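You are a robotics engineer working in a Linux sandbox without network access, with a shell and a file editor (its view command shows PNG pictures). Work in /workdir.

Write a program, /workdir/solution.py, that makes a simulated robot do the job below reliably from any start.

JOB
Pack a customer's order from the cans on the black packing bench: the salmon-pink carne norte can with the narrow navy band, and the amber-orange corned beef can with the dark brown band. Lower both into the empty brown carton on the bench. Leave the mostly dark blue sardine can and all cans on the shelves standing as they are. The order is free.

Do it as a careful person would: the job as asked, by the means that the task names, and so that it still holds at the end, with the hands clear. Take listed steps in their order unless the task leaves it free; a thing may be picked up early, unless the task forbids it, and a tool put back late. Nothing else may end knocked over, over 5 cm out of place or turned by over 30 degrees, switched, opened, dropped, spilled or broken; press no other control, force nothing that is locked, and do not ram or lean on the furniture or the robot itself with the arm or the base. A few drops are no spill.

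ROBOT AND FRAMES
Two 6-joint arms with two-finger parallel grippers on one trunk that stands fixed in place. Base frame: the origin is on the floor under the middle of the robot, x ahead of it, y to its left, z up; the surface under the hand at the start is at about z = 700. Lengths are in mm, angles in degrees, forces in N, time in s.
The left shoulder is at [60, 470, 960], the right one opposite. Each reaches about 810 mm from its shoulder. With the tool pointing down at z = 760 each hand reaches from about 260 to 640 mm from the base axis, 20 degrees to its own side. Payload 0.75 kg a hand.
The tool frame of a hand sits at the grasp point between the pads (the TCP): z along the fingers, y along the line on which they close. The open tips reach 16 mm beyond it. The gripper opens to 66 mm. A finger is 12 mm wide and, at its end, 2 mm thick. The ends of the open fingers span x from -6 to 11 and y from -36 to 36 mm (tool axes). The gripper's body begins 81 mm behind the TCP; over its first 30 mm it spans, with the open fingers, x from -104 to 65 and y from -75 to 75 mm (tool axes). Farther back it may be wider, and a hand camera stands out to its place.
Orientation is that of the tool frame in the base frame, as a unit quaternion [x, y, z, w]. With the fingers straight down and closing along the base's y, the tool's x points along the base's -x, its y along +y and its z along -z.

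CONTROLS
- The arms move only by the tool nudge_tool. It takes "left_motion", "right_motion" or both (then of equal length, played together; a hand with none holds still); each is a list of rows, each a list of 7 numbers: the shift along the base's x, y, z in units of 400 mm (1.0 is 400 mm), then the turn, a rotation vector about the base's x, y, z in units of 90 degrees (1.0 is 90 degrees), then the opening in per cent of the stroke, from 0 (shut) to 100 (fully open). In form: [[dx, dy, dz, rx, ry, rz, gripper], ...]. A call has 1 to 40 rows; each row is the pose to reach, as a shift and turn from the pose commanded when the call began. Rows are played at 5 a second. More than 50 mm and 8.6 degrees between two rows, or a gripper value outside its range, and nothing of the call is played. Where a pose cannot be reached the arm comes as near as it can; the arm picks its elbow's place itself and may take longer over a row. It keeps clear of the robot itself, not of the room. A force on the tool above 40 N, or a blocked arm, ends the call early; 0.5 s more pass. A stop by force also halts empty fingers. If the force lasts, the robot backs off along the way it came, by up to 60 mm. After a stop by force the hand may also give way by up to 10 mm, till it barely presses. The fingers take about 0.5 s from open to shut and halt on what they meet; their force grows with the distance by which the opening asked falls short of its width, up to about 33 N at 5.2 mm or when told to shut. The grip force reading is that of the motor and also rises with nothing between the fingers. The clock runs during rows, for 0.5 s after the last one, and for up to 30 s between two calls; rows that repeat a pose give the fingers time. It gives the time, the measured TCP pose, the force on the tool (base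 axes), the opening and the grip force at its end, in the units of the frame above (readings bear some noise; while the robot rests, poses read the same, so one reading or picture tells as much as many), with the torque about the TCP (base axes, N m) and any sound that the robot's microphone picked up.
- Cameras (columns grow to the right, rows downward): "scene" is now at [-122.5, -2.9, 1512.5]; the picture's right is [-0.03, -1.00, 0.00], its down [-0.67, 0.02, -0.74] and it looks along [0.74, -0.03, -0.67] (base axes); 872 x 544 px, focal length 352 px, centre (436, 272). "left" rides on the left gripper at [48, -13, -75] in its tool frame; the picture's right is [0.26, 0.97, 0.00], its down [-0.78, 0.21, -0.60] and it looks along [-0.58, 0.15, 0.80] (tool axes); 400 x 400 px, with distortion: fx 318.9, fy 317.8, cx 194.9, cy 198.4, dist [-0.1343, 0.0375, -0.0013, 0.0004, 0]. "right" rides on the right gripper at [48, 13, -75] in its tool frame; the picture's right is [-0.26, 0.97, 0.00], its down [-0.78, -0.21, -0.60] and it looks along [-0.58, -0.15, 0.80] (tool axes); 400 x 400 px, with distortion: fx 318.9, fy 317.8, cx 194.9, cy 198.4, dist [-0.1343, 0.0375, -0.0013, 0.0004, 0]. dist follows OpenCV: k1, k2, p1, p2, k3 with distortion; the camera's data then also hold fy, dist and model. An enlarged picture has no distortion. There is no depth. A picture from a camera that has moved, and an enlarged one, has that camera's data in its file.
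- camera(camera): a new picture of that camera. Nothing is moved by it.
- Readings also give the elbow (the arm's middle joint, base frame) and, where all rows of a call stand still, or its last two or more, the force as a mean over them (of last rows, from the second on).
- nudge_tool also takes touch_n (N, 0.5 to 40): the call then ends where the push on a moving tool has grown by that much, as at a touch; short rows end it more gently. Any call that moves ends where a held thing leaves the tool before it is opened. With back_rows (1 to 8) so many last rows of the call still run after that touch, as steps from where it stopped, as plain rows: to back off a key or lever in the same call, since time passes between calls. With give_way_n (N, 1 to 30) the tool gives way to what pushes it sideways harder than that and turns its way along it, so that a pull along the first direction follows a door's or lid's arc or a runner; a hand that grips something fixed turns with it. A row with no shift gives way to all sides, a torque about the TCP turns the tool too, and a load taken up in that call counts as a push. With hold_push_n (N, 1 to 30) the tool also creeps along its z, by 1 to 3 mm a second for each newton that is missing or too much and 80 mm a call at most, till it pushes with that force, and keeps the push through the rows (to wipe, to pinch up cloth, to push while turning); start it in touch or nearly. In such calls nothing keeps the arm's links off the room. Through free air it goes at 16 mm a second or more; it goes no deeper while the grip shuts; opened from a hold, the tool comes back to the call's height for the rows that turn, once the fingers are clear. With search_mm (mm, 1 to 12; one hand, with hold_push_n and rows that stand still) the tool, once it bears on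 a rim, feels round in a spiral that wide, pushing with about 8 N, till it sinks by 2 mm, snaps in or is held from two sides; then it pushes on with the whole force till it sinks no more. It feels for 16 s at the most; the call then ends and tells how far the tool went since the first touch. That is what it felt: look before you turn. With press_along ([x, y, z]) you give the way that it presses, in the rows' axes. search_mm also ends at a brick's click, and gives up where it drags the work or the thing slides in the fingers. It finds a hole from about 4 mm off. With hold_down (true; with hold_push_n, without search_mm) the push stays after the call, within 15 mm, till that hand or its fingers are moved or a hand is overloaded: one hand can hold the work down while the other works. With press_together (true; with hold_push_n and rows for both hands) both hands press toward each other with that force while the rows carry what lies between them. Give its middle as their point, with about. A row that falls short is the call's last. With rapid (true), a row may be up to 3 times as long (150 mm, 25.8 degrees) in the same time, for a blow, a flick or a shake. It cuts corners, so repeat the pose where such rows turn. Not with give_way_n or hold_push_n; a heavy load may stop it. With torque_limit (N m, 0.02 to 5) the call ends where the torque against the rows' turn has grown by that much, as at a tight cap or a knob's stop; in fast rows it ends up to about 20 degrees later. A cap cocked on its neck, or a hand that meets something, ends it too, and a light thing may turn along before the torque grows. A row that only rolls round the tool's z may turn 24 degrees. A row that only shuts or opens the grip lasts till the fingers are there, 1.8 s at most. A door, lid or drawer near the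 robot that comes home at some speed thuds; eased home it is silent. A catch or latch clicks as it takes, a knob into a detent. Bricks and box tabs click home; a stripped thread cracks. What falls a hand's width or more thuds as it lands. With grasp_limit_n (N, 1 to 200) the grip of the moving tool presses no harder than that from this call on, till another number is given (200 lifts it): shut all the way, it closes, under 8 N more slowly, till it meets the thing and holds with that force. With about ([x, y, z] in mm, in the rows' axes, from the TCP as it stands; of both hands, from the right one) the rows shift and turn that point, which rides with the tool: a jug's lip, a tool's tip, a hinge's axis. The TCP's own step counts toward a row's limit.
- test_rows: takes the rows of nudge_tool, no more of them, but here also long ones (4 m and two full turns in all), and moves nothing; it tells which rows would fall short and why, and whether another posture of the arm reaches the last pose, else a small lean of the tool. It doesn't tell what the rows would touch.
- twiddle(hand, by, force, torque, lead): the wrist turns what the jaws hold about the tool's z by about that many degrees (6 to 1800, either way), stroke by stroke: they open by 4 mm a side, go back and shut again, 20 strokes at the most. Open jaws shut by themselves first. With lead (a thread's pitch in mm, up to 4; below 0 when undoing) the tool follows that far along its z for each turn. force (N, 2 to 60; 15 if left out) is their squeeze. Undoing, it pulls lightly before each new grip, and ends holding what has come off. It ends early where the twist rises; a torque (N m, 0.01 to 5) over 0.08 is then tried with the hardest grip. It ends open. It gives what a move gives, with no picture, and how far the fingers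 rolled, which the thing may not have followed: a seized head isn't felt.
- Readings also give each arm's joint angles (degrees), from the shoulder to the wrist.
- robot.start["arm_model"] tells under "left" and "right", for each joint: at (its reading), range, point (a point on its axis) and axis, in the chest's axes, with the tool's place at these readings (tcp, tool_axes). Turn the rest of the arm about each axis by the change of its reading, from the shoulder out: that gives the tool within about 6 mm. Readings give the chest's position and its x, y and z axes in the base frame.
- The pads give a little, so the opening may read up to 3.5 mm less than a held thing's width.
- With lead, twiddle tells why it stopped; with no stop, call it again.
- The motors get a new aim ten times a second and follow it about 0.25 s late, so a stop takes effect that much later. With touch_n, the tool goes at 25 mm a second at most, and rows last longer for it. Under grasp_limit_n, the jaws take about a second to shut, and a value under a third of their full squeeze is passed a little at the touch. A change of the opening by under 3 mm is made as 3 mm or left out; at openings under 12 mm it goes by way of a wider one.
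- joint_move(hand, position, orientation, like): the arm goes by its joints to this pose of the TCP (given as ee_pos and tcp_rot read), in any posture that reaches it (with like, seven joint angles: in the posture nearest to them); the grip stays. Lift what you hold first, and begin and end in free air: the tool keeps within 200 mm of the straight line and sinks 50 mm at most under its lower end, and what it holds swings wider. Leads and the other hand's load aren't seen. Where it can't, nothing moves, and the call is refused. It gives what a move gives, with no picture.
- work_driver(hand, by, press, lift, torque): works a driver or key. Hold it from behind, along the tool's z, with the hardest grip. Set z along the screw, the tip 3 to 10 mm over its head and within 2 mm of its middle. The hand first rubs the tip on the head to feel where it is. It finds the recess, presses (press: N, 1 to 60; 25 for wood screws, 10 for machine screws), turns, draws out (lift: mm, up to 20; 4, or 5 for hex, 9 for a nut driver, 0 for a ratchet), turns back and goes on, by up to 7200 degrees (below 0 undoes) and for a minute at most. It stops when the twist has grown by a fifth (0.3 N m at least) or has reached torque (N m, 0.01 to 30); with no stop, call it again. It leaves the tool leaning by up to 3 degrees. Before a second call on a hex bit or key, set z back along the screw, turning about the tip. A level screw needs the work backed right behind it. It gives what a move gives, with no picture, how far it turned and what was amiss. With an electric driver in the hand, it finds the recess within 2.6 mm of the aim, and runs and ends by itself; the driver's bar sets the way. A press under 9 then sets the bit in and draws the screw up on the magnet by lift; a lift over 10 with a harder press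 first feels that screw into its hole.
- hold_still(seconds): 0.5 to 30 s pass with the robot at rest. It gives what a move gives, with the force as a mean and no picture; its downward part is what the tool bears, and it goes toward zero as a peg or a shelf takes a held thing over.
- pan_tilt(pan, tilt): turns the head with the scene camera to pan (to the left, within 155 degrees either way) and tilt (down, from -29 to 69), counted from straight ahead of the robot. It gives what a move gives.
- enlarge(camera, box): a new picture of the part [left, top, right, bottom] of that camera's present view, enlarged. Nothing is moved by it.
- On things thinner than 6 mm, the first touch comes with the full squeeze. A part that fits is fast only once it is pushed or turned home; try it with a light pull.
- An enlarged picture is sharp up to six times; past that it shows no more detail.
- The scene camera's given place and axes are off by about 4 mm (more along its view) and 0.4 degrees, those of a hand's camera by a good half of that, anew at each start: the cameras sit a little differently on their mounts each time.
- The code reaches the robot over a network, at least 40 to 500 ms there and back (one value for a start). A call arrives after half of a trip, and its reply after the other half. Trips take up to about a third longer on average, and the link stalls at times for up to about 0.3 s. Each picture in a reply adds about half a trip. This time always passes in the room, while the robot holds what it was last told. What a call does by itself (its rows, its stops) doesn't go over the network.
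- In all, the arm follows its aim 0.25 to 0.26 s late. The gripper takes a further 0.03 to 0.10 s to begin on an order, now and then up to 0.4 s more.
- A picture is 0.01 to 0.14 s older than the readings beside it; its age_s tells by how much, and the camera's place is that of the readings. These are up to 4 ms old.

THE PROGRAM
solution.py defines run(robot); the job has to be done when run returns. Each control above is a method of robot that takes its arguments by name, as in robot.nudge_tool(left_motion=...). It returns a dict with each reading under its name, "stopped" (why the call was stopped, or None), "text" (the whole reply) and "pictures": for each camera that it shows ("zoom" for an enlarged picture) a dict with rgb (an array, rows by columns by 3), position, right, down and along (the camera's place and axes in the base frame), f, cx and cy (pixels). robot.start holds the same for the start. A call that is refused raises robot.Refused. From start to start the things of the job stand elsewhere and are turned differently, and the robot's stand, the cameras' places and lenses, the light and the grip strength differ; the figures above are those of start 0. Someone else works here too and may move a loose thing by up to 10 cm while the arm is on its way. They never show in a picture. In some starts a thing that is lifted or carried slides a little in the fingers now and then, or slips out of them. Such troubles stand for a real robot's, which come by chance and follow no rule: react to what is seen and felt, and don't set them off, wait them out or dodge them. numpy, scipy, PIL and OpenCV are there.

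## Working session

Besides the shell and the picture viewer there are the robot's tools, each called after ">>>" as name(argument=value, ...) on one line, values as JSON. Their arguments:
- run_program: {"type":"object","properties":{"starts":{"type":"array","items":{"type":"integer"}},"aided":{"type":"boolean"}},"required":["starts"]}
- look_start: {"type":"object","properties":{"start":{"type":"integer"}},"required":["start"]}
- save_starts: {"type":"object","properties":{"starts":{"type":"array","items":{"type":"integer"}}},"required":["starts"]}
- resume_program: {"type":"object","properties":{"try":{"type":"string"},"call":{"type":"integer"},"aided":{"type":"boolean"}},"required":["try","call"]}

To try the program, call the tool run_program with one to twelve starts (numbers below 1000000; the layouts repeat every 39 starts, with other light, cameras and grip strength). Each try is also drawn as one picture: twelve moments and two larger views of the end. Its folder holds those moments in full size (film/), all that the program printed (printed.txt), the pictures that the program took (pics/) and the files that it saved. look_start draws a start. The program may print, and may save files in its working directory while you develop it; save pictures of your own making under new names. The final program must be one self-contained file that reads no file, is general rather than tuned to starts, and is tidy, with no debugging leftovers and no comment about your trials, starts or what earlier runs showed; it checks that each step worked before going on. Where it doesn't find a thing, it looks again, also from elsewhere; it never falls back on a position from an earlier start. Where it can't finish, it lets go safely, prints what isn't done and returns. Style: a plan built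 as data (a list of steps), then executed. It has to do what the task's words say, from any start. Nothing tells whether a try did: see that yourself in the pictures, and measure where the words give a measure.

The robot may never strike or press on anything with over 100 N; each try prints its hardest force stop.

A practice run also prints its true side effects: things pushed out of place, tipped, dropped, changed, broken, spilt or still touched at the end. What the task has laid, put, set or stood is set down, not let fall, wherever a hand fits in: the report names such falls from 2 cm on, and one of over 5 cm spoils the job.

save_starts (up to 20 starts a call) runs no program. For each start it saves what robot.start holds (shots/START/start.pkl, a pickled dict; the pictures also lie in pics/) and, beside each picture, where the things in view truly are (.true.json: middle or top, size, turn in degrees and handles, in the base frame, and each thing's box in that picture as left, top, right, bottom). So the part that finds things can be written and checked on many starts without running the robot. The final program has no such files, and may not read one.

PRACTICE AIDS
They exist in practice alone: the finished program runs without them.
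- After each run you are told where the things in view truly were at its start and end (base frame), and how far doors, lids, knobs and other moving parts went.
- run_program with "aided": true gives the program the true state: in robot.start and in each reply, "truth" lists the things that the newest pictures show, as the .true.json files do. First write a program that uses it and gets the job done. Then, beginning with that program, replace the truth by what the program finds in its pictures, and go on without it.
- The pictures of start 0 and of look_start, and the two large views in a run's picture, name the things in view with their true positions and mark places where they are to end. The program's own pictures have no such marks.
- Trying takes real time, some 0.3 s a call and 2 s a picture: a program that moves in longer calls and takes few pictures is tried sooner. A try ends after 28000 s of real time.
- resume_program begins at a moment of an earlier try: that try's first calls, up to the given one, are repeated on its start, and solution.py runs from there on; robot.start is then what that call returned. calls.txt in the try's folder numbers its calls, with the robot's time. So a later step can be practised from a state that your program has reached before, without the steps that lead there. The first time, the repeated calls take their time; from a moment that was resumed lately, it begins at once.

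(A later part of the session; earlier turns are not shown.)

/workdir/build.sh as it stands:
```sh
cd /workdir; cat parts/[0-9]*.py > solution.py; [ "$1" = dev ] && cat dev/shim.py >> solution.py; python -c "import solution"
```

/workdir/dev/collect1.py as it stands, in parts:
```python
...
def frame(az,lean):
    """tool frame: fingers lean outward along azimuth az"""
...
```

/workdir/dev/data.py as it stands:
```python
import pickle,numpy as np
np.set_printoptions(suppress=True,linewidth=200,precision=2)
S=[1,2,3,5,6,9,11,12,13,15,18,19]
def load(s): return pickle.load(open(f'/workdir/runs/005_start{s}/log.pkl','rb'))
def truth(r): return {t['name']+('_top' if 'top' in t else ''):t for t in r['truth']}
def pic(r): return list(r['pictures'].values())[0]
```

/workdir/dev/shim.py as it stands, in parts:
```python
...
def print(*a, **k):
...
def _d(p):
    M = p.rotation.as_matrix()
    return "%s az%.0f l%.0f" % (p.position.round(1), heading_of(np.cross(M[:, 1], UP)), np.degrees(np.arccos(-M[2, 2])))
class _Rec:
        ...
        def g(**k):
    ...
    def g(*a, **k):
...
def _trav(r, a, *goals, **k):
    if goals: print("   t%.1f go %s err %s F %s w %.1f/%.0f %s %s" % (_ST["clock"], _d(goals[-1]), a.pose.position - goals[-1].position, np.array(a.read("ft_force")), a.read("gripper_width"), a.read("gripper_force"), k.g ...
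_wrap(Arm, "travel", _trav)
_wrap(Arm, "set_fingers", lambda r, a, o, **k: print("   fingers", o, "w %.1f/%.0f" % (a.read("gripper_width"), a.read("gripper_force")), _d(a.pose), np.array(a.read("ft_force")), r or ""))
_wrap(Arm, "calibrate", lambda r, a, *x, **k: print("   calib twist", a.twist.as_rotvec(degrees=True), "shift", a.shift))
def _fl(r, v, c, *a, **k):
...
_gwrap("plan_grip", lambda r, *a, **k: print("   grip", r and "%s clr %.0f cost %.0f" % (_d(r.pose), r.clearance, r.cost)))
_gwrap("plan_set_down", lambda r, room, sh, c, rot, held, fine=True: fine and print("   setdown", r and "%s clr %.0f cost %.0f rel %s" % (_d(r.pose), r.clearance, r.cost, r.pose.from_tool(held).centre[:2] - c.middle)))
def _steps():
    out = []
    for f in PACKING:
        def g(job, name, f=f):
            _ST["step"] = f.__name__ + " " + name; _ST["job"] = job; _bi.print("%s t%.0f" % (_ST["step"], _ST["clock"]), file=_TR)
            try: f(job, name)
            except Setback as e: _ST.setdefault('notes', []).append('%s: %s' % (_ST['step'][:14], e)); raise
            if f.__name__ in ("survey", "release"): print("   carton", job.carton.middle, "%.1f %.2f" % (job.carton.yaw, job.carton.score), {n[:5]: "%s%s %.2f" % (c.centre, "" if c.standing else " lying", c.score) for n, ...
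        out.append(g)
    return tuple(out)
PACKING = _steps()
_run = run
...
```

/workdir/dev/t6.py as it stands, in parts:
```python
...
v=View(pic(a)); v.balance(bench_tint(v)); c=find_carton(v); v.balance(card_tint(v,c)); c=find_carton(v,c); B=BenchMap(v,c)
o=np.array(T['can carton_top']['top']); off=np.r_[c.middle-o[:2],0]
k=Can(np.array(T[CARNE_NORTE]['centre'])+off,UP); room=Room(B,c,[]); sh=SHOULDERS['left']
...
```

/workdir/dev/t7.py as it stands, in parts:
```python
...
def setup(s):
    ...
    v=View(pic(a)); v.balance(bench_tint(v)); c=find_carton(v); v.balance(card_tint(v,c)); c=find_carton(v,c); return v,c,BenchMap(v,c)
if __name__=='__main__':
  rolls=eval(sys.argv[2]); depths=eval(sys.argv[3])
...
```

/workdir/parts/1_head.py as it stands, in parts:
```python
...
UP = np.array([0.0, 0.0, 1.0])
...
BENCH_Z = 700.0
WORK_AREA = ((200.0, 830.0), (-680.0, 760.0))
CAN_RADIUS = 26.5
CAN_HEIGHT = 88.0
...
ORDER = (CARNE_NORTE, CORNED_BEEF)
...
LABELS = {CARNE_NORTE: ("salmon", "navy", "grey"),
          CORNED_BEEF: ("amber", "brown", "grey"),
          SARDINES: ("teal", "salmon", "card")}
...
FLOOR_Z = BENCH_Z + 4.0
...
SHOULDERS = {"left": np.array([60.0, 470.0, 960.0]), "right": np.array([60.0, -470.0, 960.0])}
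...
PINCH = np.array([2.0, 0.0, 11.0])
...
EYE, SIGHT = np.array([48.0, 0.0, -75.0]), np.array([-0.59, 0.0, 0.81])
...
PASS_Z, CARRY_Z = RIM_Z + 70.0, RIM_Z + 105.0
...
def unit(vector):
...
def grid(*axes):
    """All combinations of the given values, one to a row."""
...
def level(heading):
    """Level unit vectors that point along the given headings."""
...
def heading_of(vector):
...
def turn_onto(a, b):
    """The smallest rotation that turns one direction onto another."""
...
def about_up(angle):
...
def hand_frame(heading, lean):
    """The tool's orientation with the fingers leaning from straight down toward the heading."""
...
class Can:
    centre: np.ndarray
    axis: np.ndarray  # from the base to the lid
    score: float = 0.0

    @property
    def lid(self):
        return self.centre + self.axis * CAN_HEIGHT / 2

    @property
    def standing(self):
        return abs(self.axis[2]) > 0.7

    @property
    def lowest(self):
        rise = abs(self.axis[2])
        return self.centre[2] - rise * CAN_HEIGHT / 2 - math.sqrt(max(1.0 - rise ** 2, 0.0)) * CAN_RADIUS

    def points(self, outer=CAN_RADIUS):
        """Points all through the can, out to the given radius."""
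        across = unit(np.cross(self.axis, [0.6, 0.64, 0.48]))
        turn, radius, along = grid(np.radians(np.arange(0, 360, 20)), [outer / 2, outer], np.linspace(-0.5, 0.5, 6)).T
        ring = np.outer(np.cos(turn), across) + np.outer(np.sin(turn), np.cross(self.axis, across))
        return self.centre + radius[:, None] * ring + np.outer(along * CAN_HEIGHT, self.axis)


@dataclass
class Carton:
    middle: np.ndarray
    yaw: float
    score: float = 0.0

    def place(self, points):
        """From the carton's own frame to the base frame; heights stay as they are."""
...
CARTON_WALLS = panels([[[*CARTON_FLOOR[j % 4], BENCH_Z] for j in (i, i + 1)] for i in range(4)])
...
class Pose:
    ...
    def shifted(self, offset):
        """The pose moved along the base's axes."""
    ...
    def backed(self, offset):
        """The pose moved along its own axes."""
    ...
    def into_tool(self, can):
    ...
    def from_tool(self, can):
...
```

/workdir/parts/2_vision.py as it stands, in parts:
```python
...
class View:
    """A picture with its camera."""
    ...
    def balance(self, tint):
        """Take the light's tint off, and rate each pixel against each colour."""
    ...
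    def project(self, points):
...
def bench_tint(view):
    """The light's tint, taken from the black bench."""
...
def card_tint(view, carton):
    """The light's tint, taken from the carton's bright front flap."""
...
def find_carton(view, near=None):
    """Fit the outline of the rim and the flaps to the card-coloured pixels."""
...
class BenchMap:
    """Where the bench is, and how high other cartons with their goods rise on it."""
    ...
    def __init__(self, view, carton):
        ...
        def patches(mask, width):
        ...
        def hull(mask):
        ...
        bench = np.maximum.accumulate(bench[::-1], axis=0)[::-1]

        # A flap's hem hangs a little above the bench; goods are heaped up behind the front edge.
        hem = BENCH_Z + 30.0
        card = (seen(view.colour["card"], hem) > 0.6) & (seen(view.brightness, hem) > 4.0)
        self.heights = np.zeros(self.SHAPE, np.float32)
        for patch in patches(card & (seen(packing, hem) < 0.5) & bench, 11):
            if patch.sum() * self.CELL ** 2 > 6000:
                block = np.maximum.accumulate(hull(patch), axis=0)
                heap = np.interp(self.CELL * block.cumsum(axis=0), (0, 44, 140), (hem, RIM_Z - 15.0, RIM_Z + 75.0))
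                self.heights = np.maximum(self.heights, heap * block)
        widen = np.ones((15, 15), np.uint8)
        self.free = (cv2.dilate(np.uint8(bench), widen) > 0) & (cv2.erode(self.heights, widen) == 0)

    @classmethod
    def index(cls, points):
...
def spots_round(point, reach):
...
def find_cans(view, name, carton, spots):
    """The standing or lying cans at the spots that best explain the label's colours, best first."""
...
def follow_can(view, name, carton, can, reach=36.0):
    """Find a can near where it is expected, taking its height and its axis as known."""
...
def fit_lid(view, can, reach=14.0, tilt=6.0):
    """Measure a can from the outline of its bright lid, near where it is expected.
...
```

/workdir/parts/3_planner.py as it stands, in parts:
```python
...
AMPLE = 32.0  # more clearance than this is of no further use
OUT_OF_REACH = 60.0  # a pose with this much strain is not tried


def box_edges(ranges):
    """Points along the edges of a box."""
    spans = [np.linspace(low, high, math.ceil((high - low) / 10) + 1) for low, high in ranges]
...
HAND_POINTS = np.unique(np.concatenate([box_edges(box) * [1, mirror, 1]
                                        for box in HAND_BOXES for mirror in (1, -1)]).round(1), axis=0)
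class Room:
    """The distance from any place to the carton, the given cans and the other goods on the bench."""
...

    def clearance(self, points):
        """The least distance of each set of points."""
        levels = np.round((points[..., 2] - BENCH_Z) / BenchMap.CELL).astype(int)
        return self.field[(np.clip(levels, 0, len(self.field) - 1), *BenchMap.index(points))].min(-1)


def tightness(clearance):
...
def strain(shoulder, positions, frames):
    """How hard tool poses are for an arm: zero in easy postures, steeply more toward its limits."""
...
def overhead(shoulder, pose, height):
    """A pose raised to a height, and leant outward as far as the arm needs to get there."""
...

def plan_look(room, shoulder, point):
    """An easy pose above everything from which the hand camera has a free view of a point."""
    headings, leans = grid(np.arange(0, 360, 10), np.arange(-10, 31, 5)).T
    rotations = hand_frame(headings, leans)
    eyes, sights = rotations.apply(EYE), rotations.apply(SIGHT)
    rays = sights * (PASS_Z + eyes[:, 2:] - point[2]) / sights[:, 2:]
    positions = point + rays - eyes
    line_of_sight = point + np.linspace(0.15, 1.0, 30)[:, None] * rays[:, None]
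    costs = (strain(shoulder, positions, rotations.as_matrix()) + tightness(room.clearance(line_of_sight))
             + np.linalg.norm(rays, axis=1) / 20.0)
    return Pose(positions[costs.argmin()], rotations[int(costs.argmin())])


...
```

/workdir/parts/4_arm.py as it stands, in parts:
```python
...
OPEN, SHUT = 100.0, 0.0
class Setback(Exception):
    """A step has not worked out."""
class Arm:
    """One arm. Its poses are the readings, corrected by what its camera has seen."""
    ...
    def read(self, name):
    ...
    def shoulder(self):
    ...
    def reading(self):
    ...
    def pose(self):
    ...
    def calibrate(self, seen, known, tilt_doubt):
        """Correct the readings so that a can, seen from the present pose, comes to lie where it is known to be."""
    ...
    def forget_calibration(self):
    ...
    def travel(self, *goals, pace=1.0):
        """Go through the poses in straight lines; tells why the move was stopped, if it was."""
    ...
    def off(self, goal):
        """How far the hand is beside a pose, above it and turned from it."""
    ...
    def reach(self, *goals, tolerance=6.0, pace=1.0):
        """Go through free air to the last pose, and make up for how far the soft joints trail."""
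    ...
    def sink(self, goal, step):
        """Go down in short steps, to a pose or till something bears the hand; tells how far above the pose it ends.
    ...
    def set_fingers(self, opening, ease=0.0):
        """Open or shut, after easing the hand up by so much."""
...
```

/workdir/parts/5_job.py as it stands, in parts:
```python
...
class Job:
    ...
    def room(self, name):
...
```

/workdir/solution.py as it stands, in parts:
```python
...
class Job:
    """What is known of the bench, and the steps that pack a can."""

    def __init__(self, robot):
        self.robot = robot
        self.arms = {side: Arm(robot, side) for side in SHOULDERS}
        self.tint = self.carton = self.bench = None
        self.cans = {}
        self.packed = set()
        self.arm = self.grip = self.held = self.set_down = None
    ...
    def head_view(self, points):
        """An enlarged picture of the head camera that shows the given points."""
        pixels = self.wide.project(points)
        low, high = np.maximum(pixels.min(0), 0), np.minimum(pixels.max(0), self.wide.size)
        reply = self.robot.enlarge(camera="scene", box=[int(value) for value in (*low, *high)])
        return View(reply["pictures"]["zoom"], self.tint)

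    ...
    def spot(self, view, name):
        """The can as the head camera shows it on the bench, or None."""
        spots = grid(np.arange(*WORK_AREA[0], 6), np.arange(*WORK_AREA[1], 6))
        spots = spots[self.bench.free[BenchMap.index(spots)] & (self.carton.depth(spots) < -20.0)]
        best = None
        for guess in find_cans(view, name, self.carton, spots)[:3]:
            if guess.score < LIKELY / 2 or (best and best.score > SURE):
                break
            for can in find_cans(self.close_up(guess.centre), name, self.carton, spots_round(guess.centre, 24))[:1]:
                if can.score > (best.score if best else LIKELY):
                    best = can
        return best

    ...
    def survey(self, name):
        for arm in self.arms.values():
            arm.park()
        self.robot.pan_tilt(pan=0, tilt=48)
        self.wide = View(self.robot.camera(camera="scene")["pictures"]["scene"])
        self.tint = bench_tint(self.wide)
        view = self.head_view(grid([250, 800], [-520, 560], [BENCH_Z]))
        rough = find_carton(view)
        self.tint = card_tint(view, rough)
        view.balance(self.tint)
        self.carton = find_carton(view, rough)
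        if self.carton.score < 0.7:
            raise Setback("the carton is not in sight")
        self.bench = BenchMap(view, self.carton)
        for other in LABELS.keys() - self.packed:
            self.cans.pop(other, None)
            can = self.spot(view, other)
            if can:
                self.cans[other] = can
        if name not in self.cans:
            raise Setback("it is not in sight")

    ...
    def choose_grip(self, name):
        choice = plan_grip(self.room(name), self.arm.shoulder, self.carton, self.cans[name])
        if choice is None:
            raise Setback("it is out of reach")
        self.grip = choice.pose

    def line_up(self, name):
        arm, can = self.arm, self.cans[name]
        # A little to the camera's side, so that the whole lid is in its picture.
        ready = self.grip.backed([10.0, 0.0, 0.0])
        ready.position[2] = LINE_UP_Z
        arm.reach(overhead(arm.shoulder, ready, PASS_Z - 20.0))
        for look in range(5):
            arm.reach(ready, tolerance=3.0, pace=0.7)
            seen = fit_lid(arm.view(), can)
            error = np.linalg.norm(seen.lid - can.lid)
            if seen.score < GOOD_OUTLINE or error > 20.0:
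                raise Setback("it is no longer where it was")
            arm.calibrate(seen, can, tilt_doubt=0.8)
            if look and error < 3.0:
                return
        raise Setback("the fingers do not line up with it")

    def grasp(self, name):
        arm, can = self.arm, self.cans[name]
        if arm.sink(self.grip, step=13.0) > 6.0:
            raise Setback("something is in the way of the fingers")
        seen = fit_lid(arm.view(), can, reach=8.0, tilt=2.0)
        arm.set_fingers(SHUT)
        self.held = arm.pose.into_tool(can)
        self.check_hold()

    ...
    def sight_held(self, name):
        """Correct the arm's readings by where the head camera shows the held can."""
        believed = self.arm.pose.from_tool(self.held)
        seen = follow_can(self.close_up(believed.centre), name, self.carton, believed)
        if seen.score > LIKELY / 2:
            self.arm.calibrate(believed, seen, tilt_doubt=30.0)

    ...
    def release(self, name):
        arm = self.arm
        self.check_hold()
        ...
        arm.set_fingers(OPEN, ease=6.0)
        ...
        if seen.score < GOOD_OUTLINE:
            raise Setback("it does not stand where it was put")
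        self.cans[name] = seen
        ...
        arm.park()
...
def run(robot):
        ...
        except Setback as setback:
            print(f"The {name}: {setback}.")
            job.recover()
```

View /workdir/pics/a.png

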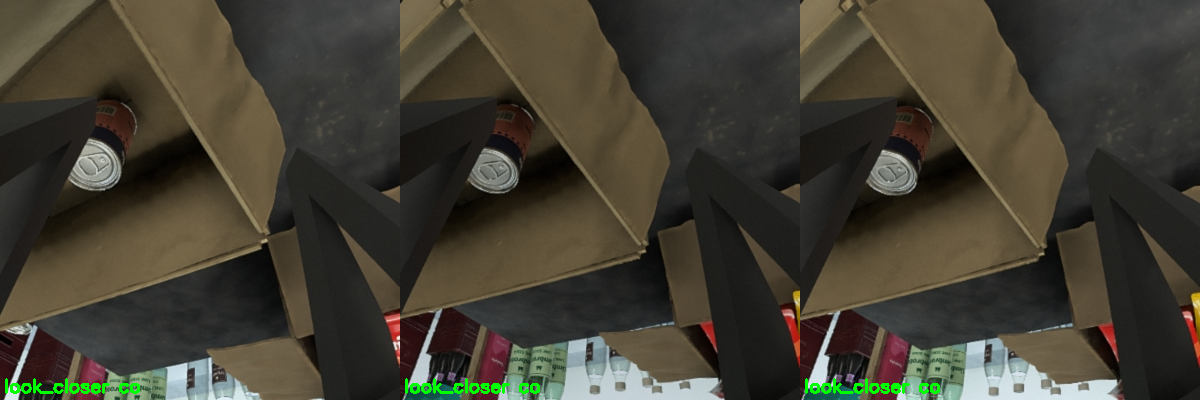

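```bash
cd /workdir; cp -r parts /tmp/parts_v1; python - <<'E'
p='parts/2_vision.py'; s=open(p).read()
s=s.replace("""                block = np.maximum.accumulate(hull(patch), axis=0)
""","""                # The front edge runs straight on where the empty carton hides it.
                front = patch.any(axis=1).argmax()
                block = hull(patch)
                block[front + 1] |= patch[:front + 32].any(axis=0)
                block = np.maximum.accumulate(block, axis=0)
""")
s=s.replace("""        self.free = (cv2.dilate(np.uint8(bench), widen) > 0) & (cv2.erode(self.heights, widen) == 0)
""","""        self.free = (cv2.dilate(np.uint8(bench), widen) > 0) & (cv2.erode(self.heights, widen) == 0)
        self.bare = cv2.erode(np.uint8(patches(dark, 3)[0]), np.ones((23, 23), np.uint8)) > 0
""")
open(p,'w').write(s)

p='parts/3_planner.py'; s=open(p).read()
s=s[:s.index("def plan_look(")]+'''def outward_pose(shoulder, position):
    """A pose that leaves the hand free to turn either way."""
    return Pose(position, hand_frame(heading_of(position - shoulder), 10.0))


def plan_look(room, shoulder, point):
    """An easy pose above everything from which the hand camera has a free view of a point."""
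    headings, leans = grid(np.arange(0, 360, 10), np.arange(-20, 31, 5)).T
    rotations = hand_frame(headings, leans)
    eyes, sights = rotations.apply(EYE), rotations.apply(SIGHT)
    rays = sights * (PASS_Z + eyes[:, 2:] - point[2]) / sights[:, 2:]
    positions = point + rays - eyes
    line_of_sight = point + np.linspace(0.15, 1.0, 30)[:, None] * rays[:, None]
    costs = (strain(shoulder, positions, rotations.as_matrix()) + tightness(room.clearance(line_of_sight))
             + np.linalg.norm(rays, axis=1) / 20.0)
    return Pose(positions[costs.argmin()], rotations[int(costs.argmin())])


@dataclass
class Choice:
    """A pose for the hand, with the clearance that it leaves and what speaks against it."""
    pose: Pose
    clearance: float
    cost: float


def best_pose(room, shoulder, rotations, anchor, targets, extra, load=()):
    """The easiest and roomiest pose that brings a point of the tool frame to one of the targets.

    The extra costs are given with a row for each rotation and a column for each target.
    """
    which, target = grid(np.arange(len(rotations)), np.arange(len(targets))).astype(int).T
    frames = rotations.as_matrix()[which]
    positions = targets[target] - frames @ anchor
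    costs = strain(shoulder, positions, frames)
    easy = np.flatnonzero(costs < OUT_OF_REACH)
    if not len(easy):
        return None
    points = positions[easy, None] + np.concatenate([HAND_POINTS, *load]) @ frames[easy].transpose(0, 2, 1)
    distances = room.distance(points)
    clearances = np.minimum(distances.min(-1), points[:, :len(HAND_POINTS), 2].min(-1) - BENCH_Z + 10.0)
    costs = (costs + np.broadcast_to(extra, (len(rotations), len(targets))).ravel())[easy]
    costs += tightness(clearances) + (distances == 0).sum(-1)
    best = costs.argmin()
    return Choice(Pose(positions[easy[best]], rotations[int(which[easy[best]])]), clearances[best], costs[best])


def resting_places(room, shoulder, bench, carton):
    """Where a can may be stood, as rows of x, y, the height of the ground, and what speaks against the place."""
    inside = grid(np.arange(-64, 33, 4), np.arange(-120, 121, 15), [FLOOR_Z])
    # A can in the middle would be in the way of the next one.
    inside = np.c_[carton.place(inside), np.maximum(60.0 - np.abs(inside[:, 1]), 0.0) / 6.0]
    outside = grid(np.arange(300, 601, 30), shoulder[1] + np.arange(-240, 241, 30), [BENCH_Z], [DETOUR])
    places = np.r_[inside, outside[bench.bare[BenchMap.index(outside)]]]
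    return places[room.distance(places[:, :3] + CAN_HEIGHT / 2 * UP) >= AMPLE]


def plan_set_down(room, shoulder, places, rotation, held, turn=5.0):
    """The best pose that stands a can, held as given in the tool frame, on one of the places."""
    upright = turn_onto(rotation.apply(held.axis), UP) * rotation
    rotations = about_up(np.arange(-120.0, 121.0, turn)) * upright
    targets = places[:, :3] + CAN_HEIGHT / 2 * UP
    # The can may come nearer to a wall than the hand: it does not have to pass the rim there.
    return best_pose(room, shoulder, rotations, held.centre, targets, places[:, 3], [held.points(CAN_RADIUS - 8.0)])


def in_fingers(grip, can):
    """A can in the tool frame once the pads have closed on it and squared it up."""
    held = grip.into_tool(can)
    pinched = held.centre + held.axis * ((PINCH - held.centre) @ held.axis)
    axis = unit(held.axis * [1.0, 0.0, 1.0])
    return Can(pinched * [1.0, 0.0, 1.0] + axis * ((held.centre - pinched) @ held.axis), axis)


def plan_grip(room, shoulder, places, can, failed):
    """The grip on a can that does best both where it is and where it is to go, unlike those that have failed."""
    headings, rolls = grid(np.arange(0.0, 360.0, 5.0), (-10.0, 0.0, 10.0)).T
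    best = None
    for lean, (depth, shallow) in itertools.product(range(0, 56, 5), GRIP_DEPTHS.items()):
        rotations = hand_frame(headings, lean) * Rotation.from_euler("x", rolls[:, None], degrees=True)
        extra = shallow + (lean / 20.0) ** 2 + 2.0 * np.abs(rolls)
        for rotation in failed:
            extra += np.maximum(30.0 - np.degrees((rotations * rotation.inv()).magnitude()), 0.0)
        grip = best_pose(room, shoulder, rotations, PINCH, (can.lid - depth * can.axis)[None], extra[:, None])
        if grip is None or (best and grip.cost >= best.cost):
            continue
        set_down = plan_set_down(room, shoulder, places[::3], grip.pose.rotation, in_fingers(grip.pose, can), turn=15.0)
        if set_down and (best is None or grip.cost + set_down.cost < best.cost):
            best = replace(grip, cost=grip.cost + set_down.cost)
    return best


'''
s=s.replace('''OUT_OF_REACH = 60.0  # a pose with this much strain is not tried
''','''OUT_OF_REACH = 60.0  # a pose with this much strain is not tried
DETOUR = 70.0  # what speaks against standing a can on the bench to take a new grip
# How far under the lid a can may be gripped, and what speaks against that.
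GRIP_DEPTHS = {34.0: 0.0, 28.0: 2.0, 22.0: 5.0, 15.0: 20.0}
''')
s=s.replace('''    def clearance(self, points):
        """The least distance of each set of points."""
        levels = np.round((points[..., 2] - BENCH_Z) / BenchMap.CELL).astype(int)
        return self.field[(np.clip(levels, 0, len(self.field) - 1), *BenchMap.index(points))].min(-1)
''','''    def distance(self, points):
        levels = np.round((points[..., 2] - BENCH_Z) / BenchMap.CELL).astype(int)
        return self.field[(np.clip(levels, 0, len(self.field) - 1), *BenchMap.index(points))]
''').replace("room.clearance(line_of_sight)","room.distance(line_of_sight).min(-1)")
open(p,'w').write(s)
E
cat > dev/t5.py <<'E'
import sys,time; sys.path[:0]=['dev','.']
from t7 import *
def desc(p):
    M=p.rotation.as_matrix(); return 'az %4.0f lean %2.0f roll %3.0f'%(heading_of(np.cross(M[:,1],UP)),np.degrees(np.arccos(-M[2,2])),np.degrees(np.arcsin(M[2,1])))
def span(sh,p): return np.linalg.norm(p.position-200*p.rotation.apply([0,0,1])-sh)
def go(s,B,c,cans,n):
        sh=min(SHOULDERS.values(),key=lambda x:np.linalg.norm(x-cans[n].centre))
        t0=time.time(); room=Room(B,c,[k for m,k in cans.items() if m!=n]); P=resting_places(room,sh,B,c); g=plan_grip(room,sh,P,cans[n],[])
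        if g is None: print(s,n,'NONE'); return
        h=in_fingers(g.pose,cans[n]); d=plan_set_down(room,sh,P,g.pose.rotation,h); k=d.pose.from_tool(h)
        print('%2d'%s,n[:5],(cans[n].centre[:2]-c.middle).round(),desc(g.pose),'d %.0f'%(788-g.pose.backed(PINCH).position[2]),'clr %.0f span %.0f'%(g.clearance,span(sh,g.pose)),'| down',desc(d.pose)[:8],(k.centre[:2]-c.middle).round(),'clr %.0f span %.0f cost %.0f/%.0f'%(d.clearance,span(sh,d.pose),d.cost,g.cost),(P[:,2]<701).sum(),'%.1fs'%(time.time()-t0))
        cans[n]=k
if __name__=='__main__':
  for s in S:
    v,c,B=setup(s); T=truth([r for t,r in load(s) if t=='area'][0])
    o=np.array(T['can carton_top']['top']); off=np.r_[c.middle-o[:2],0]
    cans={n:Can(np.array(T[n]['centre'])+off if n in T else o+off+[114,456,40],UP) for n in LABELS}
    for n in ORDER: go(s,B,c,cans,n)
E
sh build.sh; python dev/t5.py
```

```text
 1 carne [132. 211.] az -111 lean 27 roll   9 d 22 clr 13 span 584 | down az  -11  [25. 59.] clr 24 span 523 cost 3/109 75 2.3s
 1 corne [  94. -269.] az   65 lean 30 roll   0 d 28 clr 32 span 500 | down az   10  [ 31. -61.] clr 13 span 551 cost 27/47 6 1.2s
 2 carne [ 89. 250.] az  -90 lean 15 roll   0 d 22 clr 22 span 499 | down az  -30  [ 1. 60.] clr 20 span 527 cost 6/20 55 1.8s
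 2 corne [ 201. -310.] az   15 lean 15 roll  -0 d 22 clr 32 span 531 | down az   -0  [ 12. -45.] clr 20 span 512 cost 10/19 0 1.6s
 3 carne [147. 359.] az  -40 lean 20 roll   0 d 22 clr 26 span 546 | down az  -40  [ 2. 60.] clr 16 span 582 cost 45/53 77 1.7s
 3 corne [ 162. -244.] az   15 lean 15 roll  -0 d 22 clr 31 span 563 | down az   -0  [ 14. -60.] clr 18 span 519 cost 10/26 0 1.8s
 5 carne [180. 251.] az    0 lean 20 roll   0 d 28 clr 25 span 543 | down az  -15  [16. 60.] clr 20 span 532 cost 7/14 72 1.9s
 5 corne [ 216. -313.] az   10 lean 15 roll  -0 d 22 clr 32 span 548 | down az    5  [ 16. -60.] clr 18 span 501 cost 10/19 7 1.7s
 6 carne [152. 241.] az  -55 lean 20 roll   0 d 22 clr 22 span 485 | down az  -10  [21. 60.] clr 23 span 513 cost 5/16 58 2.2s
 6 corne [ 148. -262.] az   45 lean 15 roll  -0 d 22 clr 32 span 462 | down az    0  [ 15. -60.] clr 18 span 479 cost 12/21 0 1.8s
 9 carne [ 84. 284.] az  -60 lean 15 roll   0 d 22 clr 29 span 451 | down az  -15  [ 9. 60.] clr 20 span 504 cost 6/14 28 1.9s
 9 corne [ 155. -328.] az   20 lean 15 roll  -0 d 22 clr 32 span 504 | down az    0  [ 15. -60.] clr 18 span 548 cost 12/20 0 1.1s
11 carne [161. 213.] az  -70 lean 30 roll   0 d 22 clr 13 span 516 | down az  -10  [29. 60.] clr 20 span 538 cost 11/46 56 2.0s
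11 corne [  91. -343.] az   55 lean 15 roll  -0 d 22 clr 32 span 393 | down az    0  [ 15. -60.] clr 18 span 442 cost 12/26 0 2.0s
12 carne [102. 350.] az   20 lean 20 roll   0 d 22 clr 29 span 497 | down az  -20  [13. 60.] clr 20 span 560 cost 12/21 77 1.6s
12 corne [  80. -252.] az   90 lean 20 roll   0 d 22 clr 25 span 525 | down az   -0  [ 23. -61.] clr 20 span 541 cost 8/27 3 1.3s
13 carne [145. 232.] az  -70 lean 20 roll   0 d 28 clr 16 span 541 | down az  -15  [17. 60.] clr 20 span 536 cost 7/28 84 2.1s
13 corne [ 113. -256.] az   75 lean 20 roll   0 d 28 clr 26 span 489 | down az   -0  [ 23. -60.] clr 18 span 505 cost 12/24 1 1.4s
15 carne [170. 264.] az  -20 lean 30 roll   0 d 28 clr 21 span 565 | down az  -40  [13. 45.] clr 12 span 571 cost 43/68 89 1.2s
15 corne [ 163. -275.] az   35 lean 25 roll   0 d 34 clr 32 span 531 | down az    0  [ 31. -61.] clr 16 span 503 cost 16/19 5 1.7s
18 carne [ 77. 330.] az  -65 lean 15 roll   0 d 22 clr 32 span 393 | down az  -25  [ 4. 60.] clr 20 span 464 cost 6/20 32 2.1s
18 corne [ 234. -278.] az   20 lean 20 roll   0 d 22 clr 32 span 536 | down az   -0  [ 24. -60.] clr 20 span 520 cost 10/17 0 1.3s
19 carne [174. 331.] az    5 lean 20 roll   0 d 28 clr 29 span 511 | down az  -20  [13. 60.] clr 20 span 523 cost 6/11 68 1.7s
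19 corne [ 166. -343.] az    5 lean 15 roll  -0 d 22 clr 32 span 502 | down az    0  [ 15. -60.] clr 18 span 515 cost 11/20 0 1.3s
```

```bash
cd /workdir; python - <<'E'
p='parts/4_arm.py'; s=open(p).read()
s=s[:s.index("    @property\n    def holds_can")]+'''    @property
    def holding(self):
        return self.opening == SHUT and self.read("gripper_width") > CAN_RADIUS

    def rise(self, height):
        """Go straight up out of whatever is round the hand, and on to a height."""
        climb_by = height - self.pose.position[2]
        if climb_by > 15.0:
            clear = self.pose.shifted(min(60.0, climb_by / 2) * UP)
            self.travel(clear, overhead(self.shoulder, clear, height), pace=0.6)

    def swing(self, goal):
        """The poses that lead through free air to a goal, without the wrist winding up against its stop."""
        if self.off(goal)[2] < 100.0:
            return [goal]
        return [outward_pose(self.shoulder, (self.pose.position + goal.position) / 2), goal]

    def park(self):
        """Rise, and swing out of the head camera's view."""
        outward = np.sign(SHOULDERS[self.side][1])
        rest = Pose(np.array([290.0, 620.0 * outward, 1080.0]), hand_frame(30.0 * outward, 0.0))
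        self.rise(PASS_Z + 10.0)
        if np.linalg.norm(self.pose.position - rest.position) > 60.0:
            self.travel(*self.swing(rest))


'''
open(p,'w').write(s)
E
cat > parts/5_job.py <<'E'
# --------------------------------------------------------------------- the job

SURE, LIKELY = 0.4, 0.22  # scores at which a label is taken as found, or as worth a closer look
GOOD_OUTLINE, CLEAR_OUTLINE = 0.55, 0.75
LINE_UP_Z = BENCH_Z + CAN_HEIGHT + 37.0
BENCH_VIEW = grid([250, 800], [-520, 560], [BENCH_Z])
# What the carton hides from the head, in the carton's frame.
BLIND_SPOTS = np.array([[140.0, 200.0, 760.0], [150.0, -190.0, 760.0], [150.0, 0.0, 760.0]])
ATTEMPTS = 6


class Job:
    """What is known of the bench, and the steps that pack a can."""

    def __init__(self, robot):
        self.robot = robot
        self.arms = {side: Arm(robot, side) for side in SHOULDERS}
        self.wide = self.tint = self.carton = self.bench = None
        self.cans, self.last_seen = {}, {}
        self.packed = set()
        self.attempts = dict.fromkeys(ORDER, 0)
        self.failed_grips = {name: [] for name in ORDER}
        self.failed_places = []
        self.arm = self.grip = self.in_hand = self.held = self.set_down = self.place = None

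    def room(self, name):
        return Room(self.bench, self.carton, [can for other, can in self.cans.items() if other != name])

    def places(self, room, arm):
        places = resting_places(room, arm.shoulder, self.bench, self.carton)
        for place in self.failed_places:
            places[:, 3] += np.maximum(40.0 - np.linalg.norm(places[:, :2] - place[:2], axis=1), 0.0)
        return places

    def take_arm_for(self, point):
        nearest = min(self.arms.values(), key=lambda arm: np.linalg.norm(arm.shoulder - point))
        if self.arm and self.arm is not nearest:
            self.arm.park()
        nearest.forget_calibration()
        self.arm = nearest
        return nearest

    # Looking.

    def head_view(self, points):
        """An enlarged picture of the head camera that shows the given points."""
        pixels = self.wide.project(points)
        low, high = np.maximum(pixels.min(0), 0), np.minimum(pixels.max(0), self.wide.size)
        reply = self.robot.enlarge(camera="scene", box=[int(value) for value in (*low, *high)])
        return View(reply["pictures"]["zoom"], self.tint)

    def close_up(self, point):
        return self.head_view(point + grid([-70, 70], [-120, 120], [-70, 70]))

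    def on_bench(self, spots):
        return spots[self.bench.free[BenchMap.index(spots)] & (self.carton.depth(spots) < -20.0)]

    def spot(self, view, name):
        """The can as the head camera shows it on the bench, or None."""
        spots = self.on_bench(grid(np.arange(*WORK_AREA[0], 6), np.arange(*WORK_AREA[1], 6)))
        best = None
        for guess in find_cans(view, name, self.carton, spots)[:3]:
            if guess.score < LIKELY / 2 or (best and best.score > SURE):
                break
            for can in find_cans(self.close_up(guess.centre), name, self.carton, spots_round(guess.centre, 24))[:1]:
                if can.score > (best.score if best else LIKELY):
                    best = can
        return best

    def sight_held(self, name):
        """Correct the arm's readings by where the head camera shows the held can."""
        believed = self.arm.pose.from_tool(self.held)
        seen = follow_can(self.close_up(believed.centre), name, self.carton, believed)
        if seen.score > LIKELY / 2:
            self.arm.calibrate(believed, seen, tilt_doubt=30.0)

    def check_hold(self):
        """Make sure that the can is still in the fingers, and measure how it sits there."""
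        arm = self.arm
        if not arm.holding:
            raise Setback("it has slipped out of the fingers")
        view, believed = arm.view(), arm.pose.from_tool(self.held)
        seen = max((fit_lid(view, believed, reach, tilt=6.0) for reach in (2.0, 14.0)), key=lambda can: can.score)
        if seen.score > CLEAR_OUTLINE:
            self.held = arm.pose.into_tool(seen)

    # The steps that fetch a can.

    def survey(self, name):
        """Find the carton, the cans and the other goods with the head camera."""
        for arm in self.arms.values():
            arm.park()
        self.robot.pan_tilt(pan=0, tilt=48)
        self.wide = View(self.robot.camera(camera="scene")["pictures"]["scene"])
        self.tint = bench_tint(self.wide)
        view = self.head_view(BENCH_VIEW)
        rough = find_carton(view)
        self.tint = card_tint(view, rough)
        view.balance(self.tint)
        self.carton = find_carton(view, rough)
        if self.carton.score < 0.7:
            raise Setback("the carton is not in sight")
        self.bench = BenchMap(view, self.carton)
        for other in LABELS.keys() - self.packed:
            self.cans.pop(other, None)
            can = self.spot(view, other)
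            if can:
                self.cans[other] = can
                self.last_seen[other] = can.centre

    def search(self, name):
        """Where the head is not sure of the can, look for it with a hand camera."""
        if name in self.cans and self.cans[name].score > SURE:
            return
        points = list(self.carton.place(BLIND_SPOTS))
        if name in self.last_seen:
            points.sort(key=lambda point: np.linalg.norm(point - self.last_seen[name]))
        if name in self.cans:
            points.insert(0, self.cans.pop(name).lid)
        for point in points:
            arm = self.take_arm_for(point)
            arm.reach(*arm.swing(plan_look(self.room(name), arm.shoulder, point)), tolerance=40.0)
            found = find_cans(arm.view(), name, self.carton, self.on_bench(spots_round(point, 120)))
            if found and found[0].score > LIKELY:
                break
        else:
            raise Setback("it is not in sight")
        # The head knows better where things are, even if it sees no more than a part of the can.
        arm.park()
        seen = follow_can(self.close_up(found[0].centre), name, self.carton, found[0], reach=30.0)
        self.cans[name] = seen if seen.score > LIKELY / 4 else found[0]

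    def choose_grip(self, name):
        can, room = self.cans[name], self.room(name)
        if not can.standing:
            raise Setback("it lies")
        arm = self.take_arm_for(can.centre)
        choice = plan_grip(room, arm.shoulder, self.places(room, arm), can, self.failed_grips[name])
        if choice is None:
            raise Setback("it is out of reach")
        self.grip = choice.pose

    def take_aim(self, name):
        """Look along the grip from above everything, to learn how far off the arm is in this posture."""
        arm, can = self.arm, self.cans[name]
        behind = (PASS_Z - 15.0 - self.grip.position[2]) / self.grip.rotation.apply(UP)[2]
        aim = overhead(arm.shoulder, self.grip.backed([30.0, 0.0, behind]), PASS_Z - 15.0)
        arm.reach(*arm.swing(aim), tolerance=12.0)
        seen = fit_lid(arm.view(), can, reach=40.0)
        if seen.score < GOOD_OUTLINE:
            raise Setback("it is no longer where it was")
        arm.calibrate(seen, can, tilt_doubt=3.0)

    def line_up(self, name):
        """Bring the open fingers just over the can."""
        arm, can = self.arm, self.cans[name]
        # A little to the camera's side, so that the whole lid is in its picture.
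        ready = self.grip.backed([8.0, 0.0, 0.0])
        ready.position[2] = LINE_UP_Z
        arm.reach(overhead(arm.shoulder, ready, PASS_Z - 20.0))
        if arm.sink(ready, step=30.0) > 15.0:
            self.failed_grips[name].append(self.grip.rotation)
            raise Setback("something is in the way of the hand")
        for look in range(5):
            seen = fit_lid(arm.view(), can, reach=20.0)
            error = np.linalg.norm(seen.lid - can.lid)
            if seen.score < GOOD_OUTLINE or error > 25.0:
                raise Setback("it is no longer where it was")
            arm.calibrate(seen, can, tilt_doubt=0.8)
            if look and error < 3.0:
                return
            arm.reach(ready, tolerance=3.0, pace=0.7)
        raise Setback("the fingers do not line up with it")

    def grasp(self, name):
        arm, can = self.arm, self.cans[name]
        arm.sink(self.grip, step=13.0)
        seen = fit_lid(arm.view(), can, reach=8.0, tilt=2.0)
        if seen.score < GOOD_OUTLINE / 2:
            raise Setback("it is no longer where it was")
        if can.lid[2] - arm.pose.backed(PINCH).position[2] < min(GRIP_DEPTHS) - 3.0:
            self.failed_grips[name].append(self.grip.rotation)
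            raise Setback("something is in the way of the fingers")
        arm.set_fingers(SHUT)
        if abs(arm.read("gripper_width") - 2 * CAN_RADIUS) > 7.0:
            raise Setback("the fingers have not closed on it")
        self.in_hand, self.held = name, in_fingers(arm.pose, can)
        self.check_hold()

    # The steps that deliver it.

    def lift(self, name):
        arm = self.arm
        arm.rise(CARRY_Z)
        self.check_hold()
        arm.reach(overhead(arm.shoulder, arm.pose, CARRY_Z), tolerance=15.0, pace=0.6)

    def carry(self, name):
        """Take the can to where it is to stand; if the carton has been moved meanwhile, follow it."""
        arm = self.arm
        for _ in range(3):
            room = self.room(name)
            choice = plan_set_down(room, arm.shoulder, self.places(room, arm), self.grip.rotation, self.held)
            if choice is None:
                raise Setback("there is no place for it within reach")
            self.set_down, self.place = choice.pose, choice.pose.from_tool(self.held).base
            hover = self.set_down.shifted(-25.0 * level(self.carton.yaw))
            arm.reach(overhead(arm.shoulder, hover, CARRY_Z), tolerance=10.0, pace=0.7)
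            self.check_hold()
            carton = find_carton(self.head_view(BENCH_VIEW), self.carton)
            if carton.score < 0.7 or np.abs(carton.place(CARTON_WALLS) - self.carton.place(CARTON_WALLS)).max() < 8.0:
                self.sight_held(name)
                return
            self.carton = carton
        raise Setback("the carton does not stay in its place")

    def lower(self, name):
        """Lower the can until the ground bears it."""
        arm = self.arm
        entry = self.set_down.shifted(100.0 * UP)
        arm.reach(entry.shifted(35.0 * UP - 25.0 * level(self.carton.yaw)), entry, tolerance=5.0, pace=0.5)
        self.check_hold()
        self.sight_held(name)
        self.set_down.position[2] += self.place[2] - self.set_down.from_tool(self.held).base[2]
        short = arm.sink(self.set_down.shifted(14.0 * UP), step=18.0) + 14.0
        if short < 20.0:
            short = arm.sink(self.set_down.shifted(-25.0 * UP), step=5.0) - 25.0
        self.check_hold()
        if short > 15.0 and arm.pose.from_tool(self.held).base[2] > self.place[2] + 15.0:
            self.failed_places.append(self.place)
            raise Setback("something is in its way down")

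    def release(self, name):
        arm = self.arm
        expected = Can(np.r_[arm.pose.from_tool(self.held).centre[:2], self.place[2] + CAN_HEIGHT / 2], UP)
        arm.set_fingers(OPEN, ease=6.0)
        self.in_hand = None
        arm.reach(arm.pose.shifted(45.0 * UP), tolerance=15.0, pace=0.4)
        seen = fit_lid(arm.view(), expected)
        if seen.score < GOOD_OUTLINE:
            raise Setback("it does not stand where it was put")
        self.cans[name] = seen
        arm.park()

    def inspect(self, name):
        """With the hand out of the way, see whether the can stands in the carton."""
        can = self.cans[name]
        seen = fit_lid(self.close_up(can.centre), can)
        if self.carton.depth(can.centre) > 0.0:
            self.packed.add(name)

    # When a step has failed.

    def recover(self):
        if self.arm and not (self.in_hand and self.arm.holding):
            self.in_hand = None
            self.arm.set_fingers(OPEN)
            self.arm.park()


FETCH = (Job.survey, Job.search, Job.choose_grip, Job.take_aim, Job.line_up, Job.grasp)
DELIVER = (Job.lift, Job.carry, Job.lower, Job.release, Job.inspect)


def plan_for(job, name):
    """The steps that are still needed for a can."""
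    return [(step, name) for step in (DELIVER if job.in_hand == name else FETCH + DELIVER)]


def run(robot):
    job = Job(robot)
    for name in ORDER:
        for _ in range(ATTEMPTS):
            try:
                for step, can in plan_for(job, name):
                    step(job, can)
            except Setback as setback:
                print(f"The {name}: {setback}.")
                job.recover()
            if name in job.packed:
                break
E
python - <<'E'
p='/workdir/parts/1_head.py'; s=open(p).read()
a=s.index("    @property\n    def lowest"); b=s.index("    def points(self")
s=s[:a]+s[b:]
s=s.replace('''    @property
    def standing''','''    @property
    def base(self):
        return self.centre - self.axis * CAN_HEIGHT / 2

    @property
    def standing''')
open(p,'w').write(s)
p='/workdir/dev/shim.py'; s=open(p).read()
s=s.replace('''    return "%s az%.0f l%.0f" % (p.position.round(1), heading_of(np.cross(M[:, 1], UP)), np.degrees(np.arccos(-M[2, 2])))''','''    return "%s az%.0f l%.0f r%.0f" % (p.position.round(), heading_of(np.cross(M[:, 1], UP)), np.degrees(np.arctan2(-M[2, 0], -M[2, 2])), np.degrees(np.arcsin(M[2, 1])))''')
s=s.replace('''"shift", a.shift))''','''"shift", a.shift, "tcp", a.pose.position - a.reading.position))''')
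s=s.replace('''lambda r, room, sh, c, rot, held, fine=True: fine and print("   setdown", r and "%s clr %.0f cost %.0f rel %s" % (_d(r.pose), r.clearance, r.cost, r.pose.from_tool(held).centre[:2] - c.middle))''','''lambda r, room, sh, pl, rot, held, turn=5: turn == 5 and print("   setdown", r and "%s clr %.0f cost %.0f rel %s" % (_d(r.pose), r.clearance, r.cost, r.pose.from_tool(held).centre[:2] - _ST["job"].carton.middle))''')
s=s.replace("def _steps():","def _steps(L):").replace("for f in PACKING:","for f in L:").replace("PACKING = _steps()","FETCH = _steps(FETCH); DELIVER = _steps(DELIVER)").replace('("survey", "release")','("survey", "release", "search")')
open(p,'w').write(s)
E
sh build.sh dev
```

```text
(no output)
```

>>> run_program(starts=[2], aided=true)

```text
start 2: the program ran to its end; ended at 227 s after 135 calls; force stops 0; side effects: none; picture: runs/009_start2/film.png
truly, at the start (base frame, mm): carne norte can middle [525.0, 224.0, 744.0], turned -93.0 degrees; can carton top [436.0, -26.0, 704.0], turned -90.0 degrees; corned beef can middle [637.0, -336.0, 744.0], turned -92.0 degrees; can carton front flap middle [317.0, -34.0, 833.0], turned to 252.0 degrees (shut 0.0, open 130.0); can carton right flap middle [440.0, -217.0, 838.0], turned to 232.0 degrees (shut 0.0, open 130.0); can carton left flap middle [411.0, 162.0, 833.0], turned to 245.0 degrees (shut 0.0, open 130.0); can carton back flap middle [524.0, -6.0, 835.0], turned to 245.0 degrees (shut 0.0, open 130.0); can carton middle [414.0, -40.0, 786.0], turned -90.0 degrees
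truly, at the end (base frame, mm): carne norte can middle [458.0, 38.0, 748.0], turned 0.0 degrees; corned beef can middle [443.0, -86.0, 748.0], turned -116.0 degrees
truly, parts that move: can carton front flap turns from 0 (shut) to 130 (open) degrees: 252 at the start, 252 to 252.1 on the way, 252.1 at the end; can carton right flap turns from 0 (shut) to 130 (open) degrees: 232 at the start, 232 to 232.1 on the way, 232.1 at the end; can carton left flap turns from 0 (shut) to 130 (open) degrees: 245 at the start, 245 to 245 on the way, 245 at the end; can carton back flap turns from 0 (shut) to 130 (open) degrees: 245 at the start, 245 to 245.1 on the way, 245.1 at the end; snack carton front flap turns from 0 (shut) to 130 (open) degrees: 250 at the start, 250 to 250 on the way, 250 at the end; snack carton left flap turns from 0 (shut) to 130 (open) degrees: 250 at the start, 250 to 250 on the way, 250 at the end; snack carton right flap turns from 0 (shut) to 130 (open) degrees: 184 at the start, 184 to 184 on the way, 184 at the end
The carne norte can: it is no longer where it was.
```

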